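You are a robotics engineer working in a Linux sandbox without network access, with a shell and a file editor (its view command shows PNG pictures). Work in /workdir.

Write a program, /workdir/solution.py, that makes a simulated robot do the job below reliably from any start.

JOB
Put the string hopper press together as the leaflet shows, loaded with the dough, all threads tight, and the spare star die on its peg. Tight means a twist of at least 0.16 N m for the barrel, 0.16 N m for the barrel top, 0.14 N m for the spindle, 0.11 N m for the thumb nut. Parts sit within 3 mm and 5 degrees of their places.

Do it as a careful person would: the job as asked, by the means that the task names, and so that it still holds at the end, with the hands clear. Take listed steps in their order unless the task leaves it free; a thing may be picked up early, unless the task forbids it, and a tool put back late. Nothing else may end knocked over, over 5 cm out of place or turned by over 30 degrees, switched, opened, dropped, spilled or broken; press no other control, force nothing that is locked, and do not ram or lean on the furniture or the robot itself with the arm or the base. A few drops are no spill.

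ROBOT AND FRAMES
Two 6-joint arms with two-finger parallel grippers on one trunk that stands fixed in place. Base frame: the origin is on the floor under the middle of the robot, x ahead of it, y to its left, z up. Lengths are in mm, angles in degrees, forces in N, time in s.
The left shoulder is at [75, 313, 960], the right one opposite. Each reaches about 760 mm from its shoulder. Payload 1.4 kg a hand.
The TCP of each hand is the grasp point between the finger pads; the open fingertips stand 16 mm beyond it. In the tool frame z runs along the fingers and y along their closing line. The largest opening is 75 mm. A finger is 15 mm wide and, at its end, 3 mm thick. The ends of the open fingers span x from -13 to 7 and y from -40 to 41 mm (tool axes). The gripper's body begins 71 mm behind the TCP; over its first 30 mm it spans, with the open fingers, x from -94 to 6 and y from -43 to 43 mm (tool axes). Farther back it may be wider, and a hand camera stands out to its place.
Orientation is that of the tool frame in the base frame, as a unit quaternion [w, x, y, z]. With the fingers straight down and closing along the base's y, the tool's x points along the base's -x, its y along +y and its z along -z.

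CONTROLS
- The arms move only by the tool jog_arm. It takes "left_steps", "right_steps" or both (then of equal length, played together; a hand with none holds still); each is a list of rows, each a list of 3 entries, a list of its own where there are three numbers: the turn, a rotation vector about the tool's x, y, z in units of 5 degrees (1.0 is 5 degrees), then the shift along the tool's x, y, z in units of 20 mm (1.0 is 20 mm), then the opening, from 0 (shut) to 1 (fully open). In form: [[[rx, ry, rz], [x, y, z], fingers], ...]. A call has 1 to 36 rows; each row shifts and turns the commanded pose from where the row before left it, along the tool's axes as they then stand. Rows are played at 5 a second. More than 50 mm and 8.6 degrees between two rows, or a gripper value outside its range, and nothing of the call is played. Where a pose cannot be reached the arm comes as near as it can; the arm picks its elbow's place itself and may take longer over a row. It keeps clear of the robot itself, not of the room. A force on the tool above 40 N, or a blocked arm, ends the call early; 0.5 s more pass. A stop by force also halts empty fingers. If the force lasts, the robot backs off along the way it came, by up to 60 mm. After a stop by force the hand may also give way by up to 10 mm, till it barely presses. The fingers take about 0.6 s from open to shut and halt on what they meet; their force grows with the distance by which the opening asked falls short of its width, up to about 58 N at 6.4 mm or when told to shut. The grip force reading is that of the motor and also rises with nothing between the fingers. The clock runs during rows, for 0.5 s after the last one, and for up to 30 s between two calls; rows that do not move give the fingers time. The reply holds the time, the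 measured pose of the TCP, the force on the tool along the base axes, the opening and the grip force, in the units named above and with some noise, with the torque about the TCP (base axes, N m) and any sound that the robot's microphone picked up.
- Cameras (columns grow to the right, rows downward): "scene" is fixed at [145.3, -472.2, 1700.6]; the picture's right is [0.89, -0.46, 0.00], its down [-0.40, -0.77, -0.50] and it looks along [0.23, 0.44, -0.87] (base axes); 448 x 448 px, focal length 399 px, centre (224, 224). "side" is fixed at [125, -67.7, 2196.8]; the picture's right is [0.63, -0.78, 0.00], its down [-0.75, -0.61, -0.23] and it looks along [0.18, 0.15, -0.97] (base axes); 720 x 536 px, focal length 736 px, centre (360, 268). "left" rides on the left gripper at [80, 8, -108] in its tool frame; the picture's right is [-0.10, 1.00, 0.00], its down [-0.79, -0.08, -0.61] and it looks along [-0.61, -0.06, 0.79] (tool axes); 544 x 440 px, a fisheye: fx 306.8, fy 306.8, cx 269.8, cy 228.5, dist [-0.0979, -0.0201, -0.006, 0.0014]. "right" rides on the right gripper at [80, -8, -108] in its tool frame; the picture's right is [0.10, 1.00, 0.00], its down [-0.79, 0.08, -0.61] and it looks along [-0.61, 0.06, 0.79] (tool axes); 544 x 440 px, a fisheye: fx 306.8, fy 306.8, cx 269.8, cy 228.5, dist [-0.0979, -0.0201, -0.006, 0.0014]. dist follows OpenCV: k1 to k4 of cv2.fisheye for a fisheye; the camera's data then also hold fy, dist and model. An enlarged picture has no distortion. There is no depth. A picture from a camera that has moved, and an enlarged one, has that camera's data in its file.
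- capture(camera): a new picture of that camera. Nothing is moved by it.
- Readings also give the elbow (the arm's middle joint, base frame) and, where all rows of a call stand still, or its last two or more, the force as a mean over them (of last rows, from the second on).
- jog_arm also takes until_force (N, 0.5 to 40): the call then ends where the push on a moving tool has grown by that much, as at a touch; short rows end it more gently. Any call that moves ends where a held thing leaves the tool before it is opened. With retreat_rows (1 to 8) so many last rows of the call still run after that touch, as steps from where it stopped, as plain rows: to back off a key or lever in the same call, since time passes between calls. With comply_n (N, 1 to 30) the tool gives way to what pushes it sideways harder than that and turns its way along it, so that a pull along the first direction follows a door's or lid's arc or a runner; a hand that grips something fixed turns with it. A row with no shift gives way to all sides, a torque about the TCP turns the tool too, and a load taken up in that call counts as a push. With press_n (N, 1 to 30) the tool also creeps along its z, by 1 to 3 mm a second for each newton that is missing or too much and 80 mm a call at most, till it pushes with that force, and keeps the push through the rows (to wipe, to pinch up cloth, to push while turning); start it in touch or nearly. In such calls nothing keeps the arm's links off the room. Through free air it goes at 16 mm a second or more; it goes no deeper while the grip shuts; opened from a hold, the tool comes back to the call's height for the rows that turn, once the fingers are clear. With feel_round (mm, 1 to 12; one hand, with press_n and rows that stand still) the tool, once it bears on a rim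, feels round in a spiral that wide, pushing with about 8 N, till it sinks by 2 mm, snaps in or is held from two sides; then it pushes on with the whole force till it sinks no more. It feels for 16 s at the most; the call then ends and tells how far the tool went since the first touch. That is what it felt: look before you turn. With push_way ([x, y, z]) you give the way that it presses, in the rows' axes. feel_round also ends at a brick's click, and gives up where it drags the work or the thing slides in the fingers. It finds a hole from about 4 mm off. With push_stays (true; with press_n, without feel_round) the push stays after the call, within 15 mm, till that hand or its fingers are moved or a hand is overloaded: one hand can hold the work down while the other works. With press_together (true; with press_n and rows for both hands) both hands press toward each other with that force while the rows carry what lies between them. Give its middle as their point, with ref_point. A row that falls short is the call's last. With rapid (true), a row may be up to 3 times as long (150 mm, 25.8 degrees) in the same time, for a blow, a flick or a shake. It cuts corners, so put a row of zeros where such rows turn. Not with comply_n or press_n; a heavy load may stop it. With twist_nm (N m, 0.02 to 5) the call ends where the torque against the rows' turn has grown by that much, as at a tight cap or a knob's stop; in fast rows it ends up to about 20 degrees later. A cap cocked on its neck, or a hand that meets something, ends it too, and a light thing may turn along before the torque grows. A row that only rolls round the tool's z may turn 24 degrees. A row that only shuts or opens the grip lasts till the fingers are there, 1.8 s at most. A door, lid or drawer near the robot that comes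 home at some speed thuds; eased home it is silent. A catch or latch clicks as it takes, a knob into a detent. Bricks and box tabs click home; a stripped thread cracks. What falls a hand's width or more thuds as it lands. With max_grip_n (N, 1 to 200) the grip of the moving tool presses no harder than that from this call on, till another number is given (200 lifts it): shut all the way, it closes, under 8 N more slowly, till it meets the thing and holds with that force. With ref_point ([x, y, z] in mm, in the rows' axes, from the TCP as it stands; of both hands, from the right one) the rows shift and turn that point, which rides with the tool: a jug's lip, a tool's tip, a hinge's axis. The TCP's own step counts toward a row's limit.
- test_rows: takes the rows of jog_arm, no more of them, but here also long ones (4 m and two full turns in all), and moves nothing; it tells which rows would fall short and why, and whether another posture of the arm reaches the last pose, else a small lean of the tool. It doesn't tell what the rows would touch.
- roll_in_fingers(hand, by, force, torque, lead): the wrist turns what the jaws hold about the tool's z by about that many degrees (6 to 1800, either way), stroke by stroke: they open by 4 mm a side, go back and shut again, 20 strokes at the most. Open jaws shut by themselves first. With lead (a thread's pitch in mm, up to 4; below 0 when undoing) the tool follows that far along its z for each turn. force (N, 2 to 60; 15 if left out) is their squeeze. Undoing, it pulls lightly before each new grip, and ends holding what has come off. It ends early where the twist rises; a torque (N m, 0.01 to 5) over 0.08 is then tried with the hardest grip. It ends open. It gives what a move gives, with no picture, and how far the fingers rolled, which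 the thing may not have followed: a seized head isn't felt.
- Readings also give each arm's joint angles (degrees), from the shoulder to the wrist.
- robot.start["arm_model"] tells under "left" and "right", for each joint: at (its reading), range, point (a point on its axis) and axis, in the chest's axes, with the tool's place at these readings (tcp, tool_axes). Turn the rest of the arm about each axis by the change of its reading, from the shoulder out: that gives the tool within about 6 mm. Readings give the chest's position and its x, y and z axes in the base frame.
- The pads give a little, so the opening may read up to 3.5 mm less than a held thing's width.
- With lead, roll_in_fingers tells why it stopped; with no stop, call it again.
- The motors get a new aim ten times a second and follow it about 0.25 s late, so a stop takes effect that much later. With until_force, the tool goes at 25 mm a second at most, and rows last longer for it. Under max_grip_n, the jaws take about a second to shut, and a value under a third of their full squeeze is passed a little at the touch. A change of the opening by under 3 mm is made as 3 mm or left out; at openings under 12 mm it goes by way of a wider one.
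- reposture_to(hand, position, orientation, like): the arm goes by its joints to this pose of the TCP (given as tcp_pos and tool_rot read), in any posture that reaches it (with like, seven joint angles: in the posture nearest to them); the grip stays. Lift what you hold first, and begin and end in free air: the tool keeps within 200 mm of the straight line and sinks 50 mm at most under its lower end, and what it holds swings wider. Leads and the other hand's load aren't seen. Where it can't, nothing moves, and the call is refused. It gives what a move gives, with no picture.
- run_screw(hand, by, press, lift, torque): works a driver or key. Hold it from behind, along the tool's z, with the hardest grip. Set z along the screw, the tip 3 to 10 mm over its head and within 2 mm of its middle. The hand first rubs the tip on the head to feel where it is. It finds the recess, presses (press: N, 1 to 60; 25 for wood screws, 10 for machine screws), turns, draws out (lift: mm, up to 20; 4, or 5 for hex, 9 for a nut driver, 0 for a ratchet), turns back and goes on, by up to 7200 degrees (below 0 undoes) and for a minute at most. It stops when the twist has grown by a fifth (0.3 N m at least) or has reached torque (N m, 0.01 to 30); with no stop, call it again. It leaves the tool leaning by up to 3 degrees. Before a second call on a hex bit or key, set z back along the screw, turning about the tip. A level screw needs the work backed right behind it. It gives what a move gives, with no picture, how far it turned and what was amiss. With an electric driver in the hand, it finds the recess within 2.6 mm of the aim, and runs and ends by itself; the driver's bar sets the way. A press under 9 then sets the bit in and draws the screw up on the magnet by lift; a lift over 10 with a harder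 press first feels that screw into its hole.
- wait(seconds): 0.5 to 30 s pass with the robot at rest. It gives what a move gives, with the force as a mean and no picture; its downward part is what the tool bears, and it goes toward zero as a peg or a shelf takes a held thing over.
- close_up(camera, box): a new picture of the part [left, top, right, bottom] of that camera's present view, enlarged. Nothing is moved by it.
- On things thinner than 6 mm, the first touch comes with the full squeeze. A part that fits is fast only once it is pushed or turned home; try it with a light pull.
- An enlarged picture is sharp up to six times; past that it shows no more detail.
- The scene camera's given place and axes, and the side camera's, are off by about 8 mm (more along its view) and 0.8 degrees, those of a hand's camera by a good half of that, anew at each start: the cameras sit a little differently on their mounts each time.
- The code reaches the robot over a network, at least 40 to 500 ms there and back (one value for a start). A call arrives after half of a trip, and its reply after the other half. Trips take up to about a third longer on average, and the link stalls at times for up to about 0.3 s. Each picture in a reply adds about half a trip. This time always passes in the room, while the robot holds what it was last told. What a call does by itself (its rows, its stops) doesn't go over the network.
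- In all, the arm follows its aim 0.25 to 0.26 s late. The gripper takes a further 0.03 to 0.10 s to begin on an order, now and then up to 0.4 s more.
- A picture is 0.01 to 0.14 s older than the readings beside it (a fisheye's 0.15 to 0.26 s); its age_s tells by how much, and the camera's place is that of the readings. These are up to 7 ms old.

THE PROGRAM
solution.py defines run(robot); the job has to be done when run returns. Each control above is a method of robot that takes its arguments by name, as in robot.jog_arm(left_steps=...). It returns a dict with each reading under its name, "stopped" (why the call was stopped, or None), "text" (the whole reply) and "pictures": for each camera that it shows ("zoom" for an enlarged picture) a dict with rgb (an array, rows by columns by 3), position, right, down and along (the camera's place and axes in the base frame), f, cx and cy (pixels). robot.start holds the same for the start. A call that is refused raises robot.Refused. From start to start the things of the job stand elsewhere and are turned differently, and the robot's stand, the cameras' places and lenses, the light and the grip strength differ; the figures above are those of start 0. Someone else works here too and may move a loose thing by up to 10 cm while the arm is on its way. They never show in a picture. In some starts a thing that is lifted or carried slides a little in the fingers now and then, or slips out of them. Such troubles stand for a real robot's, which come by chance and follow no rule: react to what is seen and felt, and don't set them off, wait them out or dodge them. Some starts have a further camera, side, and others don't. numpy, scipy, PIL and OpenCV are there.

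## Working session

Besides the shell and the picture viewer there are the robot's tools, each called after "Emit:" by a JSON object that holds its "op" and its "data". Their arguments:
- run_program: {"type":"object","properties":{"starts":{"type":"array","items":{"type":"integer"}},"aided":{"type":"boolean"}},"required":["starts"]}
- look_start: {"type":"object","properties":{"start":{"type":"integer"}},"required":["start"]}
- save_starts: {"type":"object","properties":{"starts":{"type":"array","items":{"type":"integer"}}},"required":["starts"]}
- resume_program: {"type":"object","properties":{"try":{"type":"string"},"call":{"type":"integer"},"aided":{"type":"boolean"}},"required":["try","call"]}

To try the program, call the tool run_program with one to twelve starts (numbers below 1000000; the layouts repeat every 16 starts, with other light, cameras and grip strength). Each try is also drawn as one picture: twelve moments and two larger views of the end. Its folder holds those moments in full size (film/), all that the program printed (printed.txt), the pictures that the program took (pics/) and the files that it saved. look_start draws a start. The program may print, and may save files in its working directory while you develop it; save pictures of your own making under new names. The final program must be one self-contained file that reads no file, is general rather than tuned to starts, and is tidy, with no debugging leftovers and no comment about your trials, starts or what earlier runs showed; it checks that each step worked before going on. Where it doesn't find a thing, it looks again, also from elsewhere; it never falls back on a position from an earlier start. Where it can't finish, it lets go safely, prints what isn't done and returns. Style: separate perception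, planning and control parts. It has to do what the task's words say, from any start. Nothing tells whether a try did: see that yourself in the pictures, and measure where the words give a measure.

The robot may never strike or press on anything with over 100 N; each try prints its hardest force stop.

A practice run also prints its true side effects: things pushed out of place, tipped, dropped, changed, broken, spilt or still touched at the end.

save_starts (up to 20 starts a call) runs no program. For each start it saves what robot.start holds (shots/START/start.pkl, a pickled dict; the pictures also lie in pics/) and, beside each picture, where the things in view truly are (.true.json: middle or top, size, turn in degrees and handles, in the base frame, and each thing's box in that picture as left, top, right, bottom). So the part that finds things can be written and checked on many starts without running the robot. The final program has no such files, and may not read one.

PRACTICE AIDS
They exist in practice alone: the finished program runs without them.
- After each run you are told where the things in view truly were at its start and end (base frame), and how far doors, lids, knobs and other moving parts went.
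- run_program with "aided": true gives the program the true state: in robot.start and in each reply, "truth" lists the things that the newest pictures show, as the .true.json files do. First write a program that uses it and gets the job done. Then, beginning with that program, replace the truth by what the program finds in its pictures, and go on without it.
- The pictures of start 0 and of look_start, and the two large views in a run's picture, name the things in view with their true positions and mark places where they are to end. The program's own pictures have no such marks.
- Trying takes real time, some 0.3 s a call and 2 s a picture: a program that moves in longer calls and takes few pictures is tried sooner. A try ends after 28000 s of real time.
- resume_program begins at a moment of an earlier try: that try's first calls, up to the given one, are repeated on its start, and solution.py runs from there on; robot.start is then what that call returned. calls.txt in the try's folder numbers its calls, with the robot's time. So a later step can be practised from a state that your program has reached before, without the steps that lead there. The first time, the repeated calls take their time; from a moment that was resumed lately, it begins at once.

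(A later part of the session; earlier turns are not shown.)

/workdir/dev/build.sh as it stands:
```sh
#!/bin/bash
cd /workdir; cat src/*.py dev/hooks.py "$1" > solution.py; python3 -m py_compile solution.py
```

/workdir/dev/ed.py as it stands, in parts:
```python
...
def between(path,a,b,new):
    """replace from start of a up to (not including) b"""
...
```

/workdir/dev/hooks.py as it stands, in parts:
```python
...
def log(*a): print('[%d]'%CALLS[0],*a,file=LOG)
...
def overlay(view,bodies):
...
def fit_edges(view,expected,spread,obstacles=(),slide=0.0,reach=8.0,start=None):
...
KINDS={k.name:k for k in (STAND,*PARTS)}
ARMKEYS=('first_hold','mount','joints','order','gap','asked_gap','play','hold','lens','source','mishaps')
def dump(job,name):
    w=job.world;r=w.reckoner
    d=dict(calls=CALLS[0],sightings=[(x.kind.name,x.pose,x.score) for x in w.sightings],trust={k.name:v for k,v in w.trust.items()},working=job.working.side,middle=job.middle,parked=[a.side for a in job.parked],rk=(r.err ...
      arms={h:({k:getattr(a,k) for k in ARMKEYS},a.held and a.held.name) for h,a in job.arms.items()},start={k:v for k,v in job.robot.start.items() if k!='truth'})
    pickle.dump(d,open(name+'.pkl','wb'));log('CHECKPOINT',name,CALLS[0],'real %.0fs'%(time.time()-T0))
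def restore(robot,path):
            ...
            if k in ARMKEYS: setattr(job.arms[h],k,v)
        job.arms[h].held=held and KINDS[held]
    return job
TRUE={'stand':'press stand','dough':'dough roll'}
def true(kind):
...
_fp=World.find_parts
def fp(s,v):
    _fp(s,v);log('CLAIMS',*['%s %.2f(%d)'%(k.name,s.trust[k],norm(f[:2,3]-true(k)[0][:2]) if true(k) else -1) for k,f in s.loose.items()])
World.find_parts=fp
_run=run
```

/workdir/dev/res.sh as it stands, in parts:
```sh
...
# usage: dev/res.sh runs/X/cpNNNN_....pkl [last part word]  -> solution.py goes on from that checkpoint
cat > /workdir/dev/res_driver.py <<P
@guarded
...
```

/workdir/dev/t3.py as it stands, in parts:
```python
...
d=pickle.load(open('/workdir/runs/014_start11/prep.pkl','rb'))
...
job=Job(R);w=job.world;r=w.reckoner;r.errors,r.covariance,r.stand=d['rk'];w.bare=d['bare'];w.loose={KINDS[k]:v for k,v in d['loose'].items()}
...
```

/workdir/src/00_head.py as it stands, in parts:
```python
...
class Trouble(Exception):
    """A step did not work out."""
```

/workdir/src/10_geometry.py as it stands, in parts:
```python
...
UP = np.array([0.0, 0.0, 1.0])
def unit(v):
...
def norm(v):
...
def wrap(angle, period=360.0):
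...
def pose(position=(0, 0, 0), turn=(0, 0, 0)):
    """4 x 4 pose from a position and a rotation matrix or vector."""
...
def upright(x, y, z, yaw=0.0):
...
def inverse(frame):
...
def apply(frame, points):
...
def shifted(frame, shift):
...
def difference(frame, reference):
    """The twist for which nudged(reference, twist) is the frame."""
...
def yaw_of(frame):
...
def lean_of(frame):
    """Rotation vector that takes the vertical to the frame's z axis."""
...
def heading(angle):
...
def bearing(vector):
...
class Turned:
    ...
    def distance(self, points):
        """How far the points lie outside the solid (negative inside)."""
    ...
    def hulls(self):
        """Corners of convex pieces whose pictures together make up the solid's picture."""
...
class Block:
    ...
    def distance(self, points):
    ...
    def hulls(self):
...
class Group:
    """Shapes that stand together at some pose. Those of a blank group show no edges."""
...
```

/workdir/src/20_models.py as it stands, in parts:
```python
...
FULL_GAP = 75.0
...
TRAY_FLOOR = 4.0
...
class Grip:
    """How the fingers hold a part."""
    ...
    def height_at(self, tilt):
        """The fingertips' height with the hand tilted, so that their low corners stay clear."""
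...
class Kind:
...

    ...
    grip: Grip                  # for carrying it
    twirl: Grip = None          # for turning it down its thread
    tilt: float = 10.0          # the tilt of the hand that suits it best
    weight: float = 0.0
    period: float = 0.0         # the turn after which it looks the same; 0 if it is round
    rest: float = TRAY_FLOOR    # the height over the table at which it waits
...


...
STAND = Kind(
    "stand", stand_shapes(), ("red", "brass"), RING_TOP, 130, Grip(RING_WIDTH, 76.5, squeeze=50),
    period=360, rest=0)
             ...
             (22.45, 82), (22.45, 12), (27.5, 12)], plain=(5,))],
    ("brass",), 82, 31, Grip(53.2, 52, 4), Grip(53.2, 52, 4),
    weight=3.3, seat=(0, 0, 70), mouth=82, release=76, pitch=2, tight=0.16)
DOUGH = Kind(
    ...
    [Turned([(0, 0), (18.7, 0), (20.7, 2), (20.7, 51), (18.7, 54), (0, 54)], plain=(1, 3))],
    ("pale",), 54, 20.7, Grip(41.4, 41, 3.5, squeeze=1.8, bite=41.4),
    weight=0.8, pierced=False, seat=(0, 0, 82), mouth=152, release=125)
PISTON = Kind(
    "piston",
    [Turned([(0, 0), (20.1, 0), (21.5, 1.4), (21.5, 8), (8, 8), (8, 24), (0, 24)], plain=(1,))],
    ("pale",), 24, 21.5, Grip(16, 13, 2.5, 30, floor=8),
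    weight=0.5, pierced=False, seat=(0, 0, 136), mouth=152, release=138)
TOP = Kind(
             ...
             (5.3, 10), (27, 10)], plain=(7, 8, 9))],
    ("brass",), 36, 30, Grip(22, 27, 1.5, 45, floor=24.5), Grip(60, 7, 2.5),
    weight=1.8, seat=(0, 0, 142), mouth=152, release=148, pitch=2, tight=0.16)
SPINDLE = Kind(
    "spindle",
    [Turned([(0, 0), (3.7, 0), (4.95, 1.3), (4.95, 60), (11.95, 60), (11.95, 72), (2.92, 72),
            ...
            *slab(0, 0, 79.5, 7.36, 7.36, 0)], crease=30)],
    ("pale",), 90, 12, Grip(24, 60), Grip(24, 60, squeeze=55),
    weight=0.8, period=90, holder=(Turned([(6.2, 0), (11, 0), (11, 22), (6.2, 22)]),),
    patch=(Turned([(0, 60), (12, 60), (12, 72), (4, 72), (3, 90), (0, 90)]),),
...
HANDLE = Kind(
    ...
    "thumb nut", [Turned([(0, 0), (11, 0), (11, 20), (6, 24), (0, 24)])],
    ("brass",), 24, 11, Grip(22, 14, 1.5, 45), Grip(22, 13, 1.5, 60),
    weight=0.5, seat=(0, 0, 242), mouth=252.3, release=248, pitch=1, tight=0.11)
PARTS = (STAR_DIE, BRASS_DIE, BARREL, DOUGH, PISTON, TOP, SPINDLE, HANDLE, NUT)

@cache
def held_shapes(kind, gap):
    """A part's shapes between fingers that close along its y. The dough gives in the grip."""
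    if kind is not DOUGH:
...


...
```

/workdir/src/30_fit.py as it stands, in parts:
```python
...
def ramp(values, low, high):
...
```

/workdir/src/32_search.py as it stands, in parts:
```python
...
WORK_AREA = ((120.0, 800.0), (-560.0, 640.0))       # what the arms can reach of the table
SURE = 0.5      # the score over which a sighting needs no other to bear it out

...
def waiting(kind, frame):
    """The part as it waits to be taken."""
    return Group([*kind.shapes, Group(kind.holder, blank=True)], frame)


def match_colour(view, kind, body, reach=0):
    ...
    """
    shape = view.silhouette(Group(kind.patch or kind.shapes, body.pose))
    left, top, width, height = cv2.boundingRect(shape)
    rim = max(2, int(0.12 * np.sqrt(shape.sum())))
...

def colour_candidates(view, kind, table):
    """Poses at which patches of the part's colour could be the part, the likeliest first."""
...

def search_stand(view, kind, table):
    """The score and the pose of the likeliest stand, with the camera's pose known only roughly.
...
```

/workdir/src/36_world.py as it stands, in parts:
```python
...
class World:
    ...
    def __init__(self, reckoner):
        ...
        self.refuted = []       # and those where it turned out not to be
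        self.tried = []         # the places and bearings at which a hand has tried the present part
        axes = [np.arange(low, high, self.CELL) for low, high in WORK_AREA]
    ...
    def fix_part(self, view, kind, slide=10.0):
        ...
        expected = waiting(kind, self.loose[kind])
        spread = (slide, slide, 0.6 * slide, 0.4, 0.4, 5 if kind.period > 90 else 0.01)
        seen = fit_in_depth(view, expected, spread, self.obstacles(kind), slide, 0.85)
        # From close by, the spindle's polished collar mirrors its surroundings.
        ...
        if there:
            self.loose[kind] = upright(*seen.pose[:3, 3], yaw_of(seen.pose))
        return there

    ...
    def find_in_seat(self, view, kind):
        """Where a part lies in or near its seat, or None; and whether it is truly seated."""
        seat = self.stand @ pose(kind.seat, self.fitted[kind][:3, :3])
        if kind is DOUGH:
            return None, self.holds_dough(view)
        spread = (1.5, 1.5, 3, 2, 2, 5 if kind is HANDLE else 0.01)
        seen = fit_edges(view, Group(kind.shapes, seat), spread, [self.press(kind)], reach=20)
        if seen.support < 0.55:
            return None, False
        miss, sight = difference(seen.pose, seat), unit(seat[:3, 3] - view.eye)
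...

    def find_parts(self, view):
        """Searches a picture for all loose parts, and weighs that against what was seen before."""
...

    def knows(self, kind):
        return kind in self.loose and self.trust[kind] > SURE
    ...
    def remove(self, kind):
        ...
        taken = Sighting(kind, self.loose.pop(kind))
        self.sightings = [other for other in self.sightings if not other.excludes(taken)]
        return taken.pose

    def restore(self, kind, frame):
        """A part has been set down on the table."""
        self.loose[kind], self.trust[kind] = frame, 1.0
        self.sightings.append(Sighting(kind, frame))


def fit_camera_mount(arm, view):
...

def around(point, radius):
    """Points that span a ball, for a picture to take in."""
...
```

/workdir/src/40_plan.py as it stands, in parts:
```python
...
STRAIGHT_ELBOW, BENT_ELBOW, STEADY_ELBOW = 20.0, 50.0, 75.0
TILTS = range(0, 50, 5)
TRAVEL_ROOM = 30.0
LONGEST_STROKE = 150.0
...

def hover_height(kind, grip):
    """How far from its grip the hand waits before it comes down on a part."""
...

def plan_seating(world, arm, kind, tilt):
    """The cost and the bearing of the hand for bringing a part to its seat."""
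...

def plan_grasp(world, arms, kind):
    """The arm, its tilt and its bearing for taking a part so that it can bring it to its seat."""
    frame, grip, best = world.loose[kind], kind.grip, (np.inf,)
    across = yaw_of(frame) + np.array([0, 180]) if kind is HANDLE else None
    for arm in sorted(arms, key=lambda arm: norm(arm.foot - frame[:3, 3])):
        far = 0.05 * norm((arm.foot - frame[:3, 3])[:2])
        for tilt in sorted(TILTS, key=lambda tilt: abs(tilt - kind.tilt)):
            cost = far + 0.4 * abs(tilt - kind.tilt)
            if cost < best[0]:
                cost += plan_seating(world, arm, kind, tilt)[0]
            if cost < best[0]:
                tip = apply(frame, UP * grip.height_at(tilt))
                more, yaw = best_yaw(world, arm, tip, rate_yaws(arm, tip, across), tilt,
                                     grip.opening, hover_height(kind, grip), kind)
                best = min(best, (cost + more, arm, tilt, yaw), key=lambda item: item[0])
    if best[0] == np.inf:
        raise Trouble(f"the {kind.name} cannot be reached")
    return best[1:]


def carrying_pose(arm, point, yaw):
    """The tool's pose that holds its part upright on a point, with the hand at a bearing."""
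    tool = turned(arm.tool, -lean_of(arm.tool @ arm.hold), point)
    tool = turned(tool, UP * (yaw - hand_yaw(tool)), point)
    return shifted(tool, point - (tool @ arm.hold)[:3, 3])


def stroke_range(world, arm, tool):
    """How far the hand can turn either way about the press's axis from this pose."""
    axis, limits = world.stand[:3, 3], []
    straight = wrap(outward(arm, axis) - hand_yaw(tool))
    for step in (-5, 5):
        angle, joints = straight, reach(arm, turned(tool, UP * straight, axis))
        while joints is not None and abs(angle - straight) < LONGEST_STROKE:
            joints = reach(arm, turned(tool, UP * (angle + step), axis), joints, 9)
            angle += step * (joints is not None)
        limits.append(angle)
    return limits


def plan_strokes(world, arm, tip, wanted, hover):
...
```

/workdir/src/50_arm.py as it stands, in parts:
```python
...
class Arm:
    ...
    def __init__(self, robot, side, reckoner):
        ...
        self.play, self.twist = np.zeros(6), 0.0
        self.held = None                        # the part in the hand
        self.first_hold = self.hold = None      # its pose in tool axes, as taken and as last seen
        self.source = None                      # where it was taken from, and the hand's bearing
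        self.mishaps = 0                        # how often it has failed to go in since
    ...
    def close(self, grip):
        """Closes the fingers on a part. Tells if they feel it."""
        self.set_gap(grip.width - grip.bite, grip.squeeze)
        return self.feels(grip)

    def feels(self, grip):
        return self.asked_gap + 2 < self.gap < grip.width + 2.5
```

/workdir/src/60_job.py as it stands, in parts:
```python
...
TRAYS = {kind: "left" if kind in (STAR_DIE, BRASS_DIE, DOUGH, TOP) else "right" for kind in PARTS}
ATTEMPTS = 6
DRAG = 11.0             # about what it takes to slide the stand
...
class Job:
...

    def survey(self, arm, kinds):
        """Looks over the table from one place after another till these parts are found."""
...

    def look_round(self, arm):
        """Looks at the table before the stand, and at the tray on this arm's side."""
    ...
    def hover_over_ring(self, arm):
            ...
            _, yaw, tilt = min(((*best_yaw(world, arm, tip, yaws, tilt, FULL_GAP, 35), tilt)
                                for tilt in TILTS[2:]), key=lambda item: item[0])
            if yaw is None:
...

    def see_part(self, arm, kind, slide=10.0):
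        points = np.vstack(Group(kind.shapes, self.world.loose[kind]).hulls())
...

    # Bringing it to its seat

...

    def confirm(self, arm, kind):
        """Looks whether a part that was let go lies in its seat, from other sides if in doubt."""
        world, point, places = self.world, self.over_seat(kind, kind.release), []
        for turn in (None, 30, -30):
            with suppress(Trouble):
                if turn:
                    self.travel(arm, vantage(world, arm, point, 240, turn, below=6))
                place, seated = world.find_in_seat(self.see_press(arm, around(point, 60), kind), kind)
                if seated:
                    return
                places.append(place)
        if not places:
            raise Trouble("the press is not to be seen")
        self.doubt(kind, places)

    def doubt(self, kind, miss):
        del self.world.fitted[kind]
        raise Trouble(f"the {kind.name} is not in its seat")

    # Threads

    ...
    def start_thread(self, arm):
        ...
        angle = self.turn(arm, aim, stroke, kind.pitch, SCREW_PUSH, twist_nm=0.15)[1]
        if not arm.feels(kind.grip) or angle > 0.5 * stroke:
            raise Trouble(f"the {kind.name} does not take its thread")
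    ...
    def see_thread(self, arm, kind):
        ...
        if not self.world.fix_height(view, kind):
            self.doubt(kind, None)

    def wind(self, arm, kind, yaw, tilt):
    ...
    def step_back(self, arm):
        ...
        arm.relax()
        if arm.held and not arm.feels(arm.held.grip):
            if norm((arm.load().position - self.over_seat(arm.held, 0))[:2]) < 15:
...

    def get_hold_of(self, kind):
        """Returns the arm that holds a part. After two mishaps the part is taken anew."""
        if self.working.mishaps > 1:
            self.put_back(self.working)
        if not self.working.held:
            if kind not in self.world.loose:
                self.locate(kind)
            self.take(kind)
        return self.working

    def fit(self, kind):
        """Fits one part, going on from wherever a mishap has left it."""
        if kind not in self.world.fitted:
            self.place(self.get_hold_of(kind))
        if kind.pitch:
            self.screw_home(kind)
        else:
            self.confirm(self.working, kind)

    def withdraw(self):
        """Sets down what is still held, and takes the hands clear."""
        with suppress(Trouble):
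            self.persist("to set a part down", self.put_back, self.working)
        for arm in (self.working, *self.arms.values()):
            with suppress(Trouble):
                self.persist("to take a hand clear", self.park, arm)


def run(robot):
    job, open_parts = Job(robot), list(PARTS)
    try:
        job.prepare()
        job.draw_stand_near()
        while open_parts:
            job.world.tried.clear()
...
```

```bash
cd /workdir
cat > /tmp/e.py <<'E'
import sys
sys.path.insert(0,'/workdir/dev'); from ed import *
M='src/20_models.py'
sub(M,'''    twirl: Grip = None          # for turning it down its thread
''','''    twirl: Grip = None          # for turning it down its thread
    waist: Grip = None          # for taking it when it has fallen over,
    leans: tuple = ()           # which leaves it at one of these angles
''')
sub(M,'''    ("brass",), 82, 31, Grip(53.2, 52, 4), Grip(53.2, 52, 4),
''','''    ("brass",), 82, 31, Grip(53.2, 52, 4), Grip(53.2, 52, 4), waist=Grip(53.2, 46), leans=(93.5,),
''')
sub(M,'''squeeze=1.8, bite=41.4),
    weight=0.8,''','''squeeze=1.8, bite=41.4),
    waist=Grip(41.4, 27, squeeze=1.8, bite=41.4), leans=(90,),
    weight=0.8,''')
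sub(M,'''Grip(16, 13, 2.5, 30, floor=8),
''','''Grip(16, 13, 2.5, 30, floor=8), waist=Grip(43, 4.7), leans=(130, 180),
''')
sub(M,'''Grip(60, 7, 2.5),
''','''Grip(60, 7, 2.5),
    waist=Grip(60, 10), leans=(90, 141, 180),
''')
sub(M,'''Grip(24, 60, squeeze=55),
''','''Grip(24, 60, squeeze=55), waist=Grip(24, 66), leans=(83,),
''')
sub(M,'''Grip(22, 13, 1.5, 60),
''','''Grip(22, 13, 1.5, 60),
    waist=Grip(22, 10), leans=(90, 180),
''')
sub(M,'''@cache
def held_shapes(''','''def has_fallen(frame):
    return frame[2, 2] < 0.7


def footing(kind, frame):
    """The point under a part's middle at the height of its lowest corner."""
    corners = np.vstack(Group(kind.shapes, frame).hulls())
    return np.r_[(corners.min(0) + corners.max(0))[:2] / 2, corners[:, 2].min()]


@cache
def held_shapes(''')

S='src/32_search.py'
sub(S,'''    return Group([*kind.shapes, Group(kind.holder, blank=True)], frame)
''','''    holder = () if has_fallen(frame) else kind.holder
    return Group([*kind.shapes, Group(holder, blank=True)], frame)
''')
sub(S,'''    shape = view.silhouette(Group(kind.patch or kind.shapes, body.pose))
''','''    patch = () if has_fallen(body.pose) else kind.patch
    shape = view.silhouette(Group(patch or kind.shapes, body.pose))
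''')
between(S,'def colour_candidates(','def search_stand(','''def colour_candidates(view, kind, table, lean=0):
    """Poses at which patches of the part's colour could be the part, the likeliest first."""
    mask = (view.colour(kind.colours[0]) * (1 - view.blind) > 0.5).astype(np.uint8)
    mask = cv2.morphologyEx(mask, cv2.MORPH_CLOSE, np.ones((3, 3)))
    _, _, stats, middles = cv2.connectedComponentsWithStats(mask)
    lying, found = pose(turn=(0, lean, 0)), []
    core = apply(lying, UP * kind.height * (0.2 if kind.name == STAND.name else 0.5 if lean else 0.7))
    level = table + core[2] + (TRAY_FLOOR - footing(kind, lying)[2] if lean else kind.rest)
    period = 360 if lean % 180 else kind.period
    for (_, _, width, height, area), middle in zip(stats[1:], middles[1:]):
        spot = view.on_level(middle, level)[0]
        size = view.scale(spot) * kind.radius
        if not in_work_area(spot) or not 0.1 * size < np.sqrt(area) < 3 * size + 60 * view.scale(spot):
            continue
        tried = []
        for yaw in np.arange(0, period, 12) if period > 90 else [0]:
            place = spot
            for reach in (int(max(width / 2, height / 2, size)), 3, 0):
                frame = upright(*place, yaw) @ shifted(lying, -core)
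                if reach:
                    score, shift = match_colour(view, kind, Group([], frame), reach)
                    place = view.on_level(view.project(place) + shift, level)[0]
                if score < 0.2:
                    break
            tried.append((score, frame))
        found += sorted(tried, key=lambda item: -item[0])[:3]
    return [frame for score, frame in sorted(found, key=lambda item: -item[0]) if score > 0.25]


def rate_sighting(view, kind, frame):
    """How well edges and colour bear out that the part is at this pose, from 0 to 1."""
    body = waiting(kind, frame)
    colour = match_colour(view, kind, body, 1)[0]
    if view.scale(body.position) > CLOSE:
        return Outline(view, body, view.screens).support() * ramp(colour, 0, 0.5)
    score = Outline(view, body, view.screens).support(1.2) * colour
    if kind.pierced is not None and not has_fallen(frame):
        middle, beside = (view.sample(view.project(apply(frame, points))).mean(1) for points in (
            [UP * kind.height], [UP * kind.height + 0.6 * kind.grip.width / 2 * heading(angle)
                                 for angle in range(0, 360, 45)]))
        dark = ramp(np.median(beside) - middle[0], 10, 30)
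        score *= 0.5 + 0.5 * (dark if kind.pierced else 1 - dark)
    return max(score, 0)


def search(view, kind, table, upset=False):
    """Poses at which a loose part may be, each after its score. If upset, it may lie anyhow."""
    found, rocking = [], 8 if upset else 0.5
    for lean in (0, *kind.leans) if upset else (0,):
        spread = (15, 15, 5, rocking, rocking, 10 if lean or kind.period > 90 else 0.01)
        for frame in colour_candidates(view, kind, table, lean)[:4]:
            reach = 20 if view.scale(frame[:3, 3]) > CLOSE else 5
            frame = fit_edges(view, waiting(kind, frame), spread, reach=reach).pose
            found.append((rate_sighting(view, kind, frame), frame))
    return found


''')
sub(S,'''SURE = 0.5 ''','''CLOSE = 2.0     # pixels for a millimetre, from which a part's edges alone tell what it is
SURE = 0.5 ''')

W='src/36_world.py'
sub(W,'''        self.tried = [] ''','''        self.homes = {}         # where each part was first taken from
        self.tried = [] ''')
sub(W,'''        spread = (slide, slide, 0.6 * slide, 0.4, 0.4, 5 if kind.period > 90 else 0.01)
''','''        rocking = 0.4 if expected.pose[2, 2] == 1 else 4
        turning = 5 if kind.period > 90 or has_fallen(expected.pose) else 0.01
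        spread = (slide, slide, 0.6 * slide, rocking, rocking, turning)
''')
sub(W,'''            self.loose[kind] = upright(*seen.pose[:3, 3], yaw_of(seen.pose))
''','''            self.loose[kind] = righted(seen.pose)
''')
between(W,'    def find_parts(','    def knows(','''    def find_parts(self, view, upset=None):
        """Searches a picture for all loose parts, of which one may have fallen over."""
        for old in self.sightings:
            if norm(old.middle - view.eye) < 480 and view.shows(around(old.middle, 30)).all():
                old.score *= 0.7
        for kind in (kind for kind in PARTS if kind not in self.fitted):
            for score, frame in search(view, kind, self.table, kind is upset):
                far = ramp(norm(frame[:3, 3] - view.eye), 430, 750)
                new = Sighting(kind, righted(frame), score * (1 - 0.6 * far))
                new.score *= 0.6 ** sum(map(new.repeats, self.refuted))
                same = [new, *filter(new.repeats, self.sightings)]
                self.sightings = [other for other in self.sightings if other not in same]
                self.sightings.append(max(same, key=lambda other: other.score))
        self.weigh_sightings()

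    def examine(self, view, kind, upset=None):
        """Searches an enlarged picture of where a part seems to be, which bears that out or not."""
        score, frame = max([(0, None), *search(view, kind, self.table, kind is upset)],
                           key=lambda item: item[0])
        if score > SURE:
            self.sightings = [other for other in self.sightings if other.kind is not kind]
            self.sightings.append(Sighting(kind, righted(frame), score))
        else:
            self.refute(kind)
        self.weigh_sightings()

    def weigh_sightings(self):
        self.sightings = [other for other in self.sightings if other.score > 0.2
                          and self.press().distance([other.middle])[0] > 0.6 * min(other.kind.radius, 15)]
        chosen = best_reading(self.sightings)
        self.loose = {sighting.kind: sighting.pose for sighting in chosen}
        self.trust = {sighting.kind: sighting.score for sighting in chosen}

''')
sub(W,'''        self.sightings = [other for other in self.sightings if not other.excludes(taken)]
        return taken.pose
''','''        self.sightings = [other for other in self.sightings if not other.excludes(taken)]
        self.homes.setdefault(kind, footing(kind, taken.pose))
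        return taken.pose

    def level_places(self, kind):
        """Places on the trays that are known to be level, since parts have stood there."""
        return [place for other, place in self.homes.items()
                if not other.holder and (other is kind or other.rest == TRAY_FLOOR)]
''')
sub(W,'''def around(point''','''def righted(frame):
    """The pose set quite upright if it leans no more than may be a fault of the fit."""
    return upright(*frame[:3, 3], yaw_of(frame)) if norm(lean_of(frame)) < 5 else frame


def around(point''')
sub(W,'''        seat = self.stand @ pose(kind.seat, self.fitted[kind][:3, :3])
''','''        seat = self.stand @ self.fitted[kind]
''')
sub(W,'''        seen = fit_edges(view, Group(kind.shapes, seat), spread, [self.press(kind)], reach=20)
        if seen.support < 0.55:
''','''        body, press = Group(kind.shapes, seat), [self.press(kind)]
        seen = fit_edges(view, body, spread, press, reach=20)
        if seen.support < 0.55:
            seen = fit_in_depth(view, body, (10, 10, 6, 8, 8, spread[5]), press, 15, 0.85)
        if seen.support < 0.55:
''')

P='src/40_plan.py'
sub(P,'''TILTS = range(0, 50, 5)
''','''TILTS = range(-30, 50, 5)
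''')
between(P,'def hover_height(','def plan_seating(','''def grip_on(kind, frame):
    return kind.waist if has_fallen(frame) else kind.grip


def hover_height(kind, grip):
    """How far from its grip the hand waits before it comes down on a part."""
    return kind.radius + 25 if grip is kind.waist else max(kind.height - grip.height + 15, 28)


def lean_toward(frame, yaw):
    """How far a part leans toward a bearing. The hand's tilt must grow by that to right it."""
    return np.degrees(np.arctan2(frame[:3, 2] @ heading(yaw), frame[2, 2]))


def crosswise(kind, frame):
    """The bearing that the hand must have, or have reversed, to grip a part; None if any does."""
    if kind is HANDLE:
        return yaw_of(frame)
    return bearing(frame[:3, 2]) if abs(frame[2, 2]) < 0.99 else None


def grasp_pose(kind, frame, yaw, tilt):
    """The tool's pose for gripping a loose part, from about this bearing."""
    across = crosswise(kind, frame)
    yaw = yaw if across is None else yaw + wrap(across - yaw, 180)
    if has_fallen(frame):
        return backed(hand_pose(apply(frame, UP * kind.waist.height), yaw, tilt), -7)
    height = kind.grip.height_at(tilt + lean_toward(frame, yaw))
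    return hand_pose(apply(frame, UP * height), yaw, tilt)


def stances(arm, kind, frame):
    """The ways to face a loose part: bearings with their costs, and its lean toward them."""
    point, across = frame[:3, 3], crosswise(kind, frame)
    if across is None:
        return [(rate_yaws(arm, point), lean) for lean in ((-180, 180) if has_fallen(frame) else (0,))]
    return [(rate_yaws(arm, point, [yaw]), lean_toward(frame, yaw)) for yaw in (across, across + 180)]


def rate_grasp(world, arm, kind, yaws, tilt):
    """The cheapest of some bearings for gripping a loose part with this tilt, after its cost."""
    frame = world.loose[kind]
    grip, tip = grip_on(kind, frame), apply(grasp_pose(kind, frame, yaws[0][1], tilt), FINGERTIP)
    return best_yaw(world, arm, tip, yaws, tilt, grip.opening, hover_height(kind, grip), kind)


''')
between(P,'def plan_grasp(','def carrying_pose(','''def plan_grasp(world, arms, kind):
    """The arm, its bearing and its tilt for taking a part so that it can bring it to its seat.

    The spindle cannot be stood up on the tray, so the hand may bring it at a steeper tilt.
    """
    frame, steepest, best = world.loose[kind], 70 if kind is SPINDLE else 46, (np.inf, None)
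    for arm in sorted(arms, key=lambda arm: norm(arm.foot - frame[:3, 3])):
        far = 0.05 * norm((arm.foot - frame[:3, 3])[:2])
        for yaws, lean in stances(arm, kind, frame):
            for tilt in sorted(TILTS, key=lambda tilt: abs(tilt + lean - kind.tilt)):
                cost = far + 0.4 * abs(tilt + lean - kind.tilt)
                if cost < best[0] and -3 < tilt + lean < steepest:
                    cost += plan_seating(world, arm, kind, tilt + lean)[0]
                    more, yaw = rate_grasp(world, arm, kind, yaws, tilt) if cost < best[0] else (0, None)
                    best = min(best, (cost + more, (arm, yaw, tilt)), key=lambda item: item[0])
    return best[1]


def plan_righting(world, arms, kind):
    """A grasp of a fallen part, and the place, bearing and tilt for setting it down again.

    It is turned as far toward upright as the hand can. The spindle is only laid crosswise.
    """
    frame, plans = world.loose[kind], []
    lift = UP * (grip_on(kind, frame).width / 2 - 4)
    for arm in arms:
        releases = []
        for place in world.level_places(kind):
            sideways = outward(arm, place) + np.array([-90, 90]) if kind is SPINDLE else None
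            for tilt in TILTS:
                cost, yaw = best_yaw(world, arm, place + lift, rate_yaws(arm, place, sideways), tilt,
                                     FULL_GAP, 35, kind)
                releases.append((cost, (place, yaw, tilt)))
        for yaws, lean in stances(arm, kind, frame):
            for tilt in TILTS:
                cost, yaw = rate_grasp(world, arm, kind, yaws, tilt)
                wanted = tilt if kind is SPINDLE else tilt + lean
                plans += [(cost + more + abs(wanted - release[2]), (arm, yaw, tilt), release)
                          for more, release in releases]
    cost, *plan = min([(np.inf,), *plans], key=lambda item: item[0])
    if cost == np.inf:
        raise Trouble(f"the {kind.name} cannot be reached")
    return plan


''')
sub(P,'''def stroke_range(''','''def resting_pose(arm, place, yaw, tilt):
    """The tool's pose that sets its part on a place: upright, or else with this tilt of the hand."""
    tool = carrying_pose(arm, place, yaw) if tilt is None else hand_pose(place, yaw, tilt)
    return shifted(tool, place - footing(arm.held, tool @ arm.hold))


def stroke_range(''')

A='src/50_arm.py'
sub(A,'''        self.held = None                        # the part in the hand
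''','''        self.held = self.grip = None            # the part in the hand, and how it is gripped
''')
sub(A,'''# where it was taken from, and the hand's bearing''','''# the place, bearing and tilt for setting it down''')
sub(A,'''        self.set_gap(grip.width - grip.bite, grip.squeeze)
        return self.feels(grip)

    def feels(self, grip):
        return self.asked_gap + 2 < self.gap < grip.width + 2.5''','''        self.grip = grip
        self.set_gap(grip.width - grip.bite, grip.squeeze)
        return self.feels()

    def feels(self):
        return self.asked_gap + 2 < self.gap < self.grip.width + 2.5''')

J='src/60_job.py'
sub(J,'ATTEMPTS = 6','ATTEMPTS = 10')
sub(J,'for tilt in TILTS[2:])','for tilt in range(10, 50, 5))')
sub(J,'arm.feels(kind.grip)','arm.feels()')
sub(J,'arm.feels(arm.held.grip)','arm.feels()')
between(J,'    def survey(','    def look_round(','''    def survey(self, arm, kinds, upset=None):
        """Looks over the table from one place after another till these parts are found.

        Doubtful sightings are enlarged, as are those of a part that may have fallen over.
        """
        world, side = self.world, np.sign(arm.foot[1])
        for x, y, turn in SURVEY_SPOTS:
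            point = np.array([x, self.middle + side * y, world.table])
            joints = vantage(world, arm, point, 370, side * turn, tilt=5, below=24)
            if joints is None:
                continue
            self.travel(arm, joints)
            view = arm.look()
            world.map_bare_table(view)
            world.find_parts(view, upset)
            for kind in kinds:
                if kind in world.loose and (kind is upset or not world.knows(kind)):
                    points = around(apply(world.loose[kind], UP * kind.height / 2),
                                    max(kind.radius, kind.height / 2) + 20)
                    if view.shows(points).all() and arm.frame(points):
                        world.examine(arm.look(points), kind, upset)
            if all(map(world.knows, kinds)):
                return

''')
between(J,'    def see_part(','    # Bringing it to its seat','''    def see_part(self, arm, kind, *slides):
        """Finds a loose part exactly, if it lies within one of these distances from where it was."""
        points = np.vstack(Group(kind.shapes, self.world.loose[kind]).hulls())
        for slide in slides:
            view = arm.look(np.vstack([points + slide + 3, points - slide - 3]))
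            if self.world.fix_part(view, kind, slide):
                return
        self.world.refute(kind)
        raise Trouble(f"the {kind.name} is not where it was")

    def locate(self, kind):
        """Searches the table for a part, however it lies, on its own tray first."""
        for arm in sorted(self.arms.values(), key=lambda arm: arm.side != TRAYS[kind]):
            if not self.world.knows(kind):
                self.make_room(arm)
                self.survey(arm, [kind], kind)
        if kind not in self.world.loose:
            raise Trouble(f"the {kind.name} is not to be seen")

    def take(self, kind, arm, yaw, tilt):
        """Picks a part up."""
        world, grip = self.world, grip_on(kind, self.world.loose[kind])
        hover = hover_height(kind, grip)
        world.tried.append((world.loose[kind][:3, 3], yaw))

        def grasp(above=0.0):
            return shifted(grasp_pose(kind, world.loose[kind], yaw, tilt), UP * above)

        self.make_room(arm)
        arm.asked_gap = grip.opening
        self.travel(arm, reach(arm, grasp(hover)))
        self.see_part(arm, kind, 10, 28)
        arm.settle(grasp(hover), FINGERTIP, across=3, height=8, lean=3)
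        self.slide(arm, grasp(1.0))
        for _ in range(3):
            arm.settle(grasp(), FINGERTIP, across=1.3, height=grip.leeway, rounds=8)
            self.see_part(arm, kind, 3)
            miss = arm.miss(grasp(), FINGERTIP)
            if norm(miss[:2]) < 2.0 and abs(miss[2]) < grip.leeway + 0.5:
                break
        if not arm.close(grip):
            raise Trouble(f"the fingers did not close on the {kind.name}")
        frame = world.remove(kind)
        arm.take_hold(kind, frame)
        arm.source = footing(kind, frame), hand_yaw(arm.tool), tilt if has_fallen(frame) else None
        self.slide(arm, shifted(arm.tool, UP * (35 if kind.holder else 18)), whole=False)

    def put_back(self, arm):
        """Sets the held part down on the table."""
        if not arm.held:
            return
        kind, goal = arm.held, resting_pose(arm, *arm.source)
        standing = not has_fallen(goal @ arm.hold)
        self.travel(arm, reach(arm, shifted(goal, UP * 35)))
        for level in (26, 1) if kind.holder and standing else (6, 1):
            self.slide(arm, shifted(goal, UP * level), speed=6)
            arm.settle(shifted(goal, UP * level), arm.hold[:3, 3], across=0.8, rounds=8)
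        if arm.source[2] is None:
            self.world.restore(kind, righted(goal @ arm.hold))
        self.let_go(arm)

    def let_go(self, arm):
        arm.held = None
        arm.set_gap(arm.grip.width + 10)
        self.back_out(arm)

''')
sub(A,'''    def feels(self):''','''    def take_hold(self, kind, frame):
        """Notes that the fingers have closed on a part at this pose, which centres it."""
        frame = inverse(self.tool) @ frame
        axis = unit(frame[:3, 2] * (1, 0, 1))
        hold = pose(frame[:3, 3], np.c_[np.cross((0, 1, 0), axis), (0, 1, 0), axis])
        hold[1, 3] = 0
        self.held, self.hold, self.first_hold, self.mishaps = kind, hold, hold, 0

    def feels(self):''')
between(J,'    def confirm(','    # Threads','''    def confirm(self, arm, kind):
        """Looks whether a part that was let go lies in its seat, from other sides if in doubt."""
        world, point, places = self.world, self.over_seat(kind, kind.release), []
        for turn in (None, 30, -30):
            with suppress(Trouble):
                if turn:
                    self.travel(arm, vantage(world, arm, point, 240, turn, below=6))
                place, seated = world.find_in_seat(self.see_press(arm, around(point, 60), kind), kind)
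                if seated:
                    return
                places.append(place)
        if not places:
            raise Trouble("the press is not to be seen")
        world.unseat(kind, next((place for place in places if place is not None), None))
        raise Trouble(f"the {kind.name} is not in its seat")

''')
sub(J,'''            self.doubt(kind, None)
''','''            raise Trouble(f"the {kind.name} is not to be seen on its thread")
''')
between(J,'    def get_hold_of(','    def withdraw(','''    def get_hold_of(self, kind):
        """Returns the arm that holds a part. After two mishaps the part is taken anew.

        A part that has fallen over is first set up again.
        """
        world, arms = self.world, self.arms.values()
        if self.working.mishaps > 1:
            self.put_back(self.working)
        for _ in range(5):
            if self.working.held:
                return self.working
            if kind not in world.loose:
                self.locate(kind)
            grasp = plan_grasp(world, arms, kind)
            if grasp:
                self.take(kind, *grasp)
            else:
                grasp, release = plan_righting(world, arms, kind)
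                self.take(kind, *grasp)
                self.working.source = release
                self.put_back(self.working)
        raise Trouble(f"the {kind.name} does not stay upright")

    def fit(self, kind):
        """Fits one part, going on from wherever a mishap has left it."""
        placed = kind in self.world.fitted
        if not placed:
            self.place(self.get_hold_of(kind))
        if placed or not kind.pitch:
            self.confirm(self.working, kind)
        if kind.pitch:
            self.screw_home(kind)

''')
sub(W,'''    def restore(''','''    def unseat(self, kind, place):
        """A part is not in its seat: it is higher on its thread, lies near by, or is gone."""
        seat = self.fitted.pop(kind)
        if place is not None:
            miss = difference(place, self.stand @ seat)
            if kind.pitch and norm(miss[:2]) < 3 and norm(miss[3:5]) < 6:
                self.fitted[kind] = shifted(seat, UP * miss[2])
            else:
                self.restore(kind, righted(place))

    def restore(''')
sub('dev/hooks.py',"ARMKEYS=('first_hold',","ARMKEYS=('grip','first_hold',")
sub('dev/hooks.py',"    d=dict(calls=CALLS[0],","    d=dict(calls=CALLS[0],homes={k.name:v for k,v in w.homes.items()},")
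sub('dev/hooks.py',"({k:getattr(a,k) for k in ARMKEYS},","({k:(a.grip and vars(a.grip)) if k=='grip' else getattr(a,k) for k in ARMKEYS},")
sub('dev/hooks.py',"        job.arms[h].held=held and KINDS[held]\n","        job.arms[h].held=held and KINDS[held];job.arms[h].grip=Grip(**a['grip']) if a.get('grip') else held and KINDS[held].grip\n    w.homes={KINDS[k]:v for k,v in d.get('homes',{}).items()}\n")
sub('dev/hooks.py',"def fp(s,v):\n    _fp(s,v);","def fp(s,v,u=None):\n    _fp(s,v,u);")
sub('dev/hooks.py',"World.find_parts=fp","""World.find_parts=fp
_ex=World.examine
def ex(s,v,k,u=None):
    _ex(s,v,k,u);f=s.loose.get(k)
    log('CLAIMS examine',k.name,f is not None and '%.2f lean %d bearing %d at %s'%(s.trust[k],norm(lean_of(f)),bearing(f[:3,2]),footing(k,f).round()),true(k))
    if f is not None: cv2.imwrite('v%04d.jpg'%CALLS[0],overlay(v,[Group(k.shapes,f)]))
World.examine=ex""")
E
python3 /tmp/e.py; dev/build.sh dev/full.py; cd dev; python3 t3.py | cut -c1-80 | tail -3; python3 t7.py 055_start37 | tail -4
```

```text
[399.13389707544565, 555.1418686139951]
star die left 23.506775431881263 10 seat 2.4 18 0.3s 
brass die left 7.865958072719952 0 seat 4.0 0 0.1s 
53 r 32 doug 0.63(8) die 0.90(7) die 0.87(4) barr 0.79(3) pist 0.93(1) top 0.75(5) spin 0.44(2) hand 0.59(2) nut 0.70(3) 1s
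56 r 32 die 0.90(7) die 0.87(4) barr 0.72(2) doug 0.63(8) pist 0.71(3) top 0.75(5) spin 0.43(2) hand 0.55(1) nut 0.49(3) 1s
59 r 35 spin 0.35(261) die 0.90(7) die 0.87(4) barr 0.72(2) doug 0.63(8) pist 0.79(1) top 0.75(5) hand 0.60(0) nut 0.66(1) 1s
62 r 33 spin 0.35(261) die 0.90(7) die 0.87(4) barr 0.77(5) doug 0.63(8) pist 0.91(4) top 0.75(5) hand 0.56(5) nut 0.66(1) 1sTraceback (most recent call last):
  File "/workdir/dev/t3.py", line 12, in <module>
    a,tilt,yaw=plan_grasp(w,job.arms.values(),k);c,y=plan_seating(w,a,k,tilt);print(k.name,a.side,tilt,round(yaw),'seat',round(c,1),round(y-outward(a,w.stand[:3,3])),'%.1fs'%(time.time()-t),end=' ')
                                                                                                                                          ~^~~~~~~~~~~~~~~~~~~~~~~~~
TypeError: unsupported operand type(s) for -: 'NoneType' and 'float'
```

```bash
cd /workdir; ls; ls src dev runs | head -150; wc -l src/*.py
```

```text
__pycache__
dev
pics
runs
shots
solution.py
src
start0
dev:
build.sh
core.py
e1.py
e2.py
e3.py
e4.py
e5.py
e6.py
e7.py
ed.py
full.py
holds.py
hooks.py
k1.pkl
k1.py
k2.py
k3.py
k4.py
k5.py
kin0.py
leaf.png
leaf.py
lib0.py
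looks.py
m.png
m2.png
m_scene.png
m_side.png
meas.py
mont.py
old
q.py
res.sh
s1.py
s3.py
s4.py
s5.py
s6.py
s7.py
s8.py
slips.sh
t.py
t1.py
t10.py
t11.py
t12.py
t13.py
t14.py
t15.py
t16.py
t2.py
t20.py
t21.py
t3.py
t4.py
t5.py
t6.py
t7.py
t8.py
t9.py
truth.py
x1.py
x2.py
x3.py
x4.py
x5.py
x50.py
x51.py
x52.py
x6.py
x7.py
x8.py
x9.py

runs:
002_start0
003_start0
004_start0
005_start0
006_start0
006_start2
007_start2
008_start2
009_start2
010_start0
010_start2
011_start0
012_start0
013_start0
013_start11
014_start0
014_start11
015_start0
016_start4
017_start0
017_start5
018_start5
018_start7
019_start0
020_start0
021_start0
022_start0
023_start0
024_start0
025_start0
026_start0
027_start0
028_start0
029_start0
030_start0
031_start0
032_start0
033_start0
034_start0
035_start0
036_start10
036_start11
037_start10
037_start11
038_start10
038_start11
039_start10
039_start11
040_start10
041_start10
042_start10
043_start10
044_start10
045_start10
046_start10
047_start10
048_start1
048_start10
048_start4
048_start6
048_start8
048_start9
049_start6
050_start17
050_start22
050_start25
050_start26
051_start22
051_start25
052_start22
053_start22
054_start20
054_start24
054_start27
    20 src/00_head.py
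   307 src/10_geometry.py
   203 src/20_models.py
    41 src/25_chain.py
   262 src/30_fit.py
   158 src/32_search.py
    88 src/34_reckon.py
   270 src/36_world.py
   349 src/40_plan.py
   290 src/50_arm.py
   575 src/60_job.py
  2563 total
```

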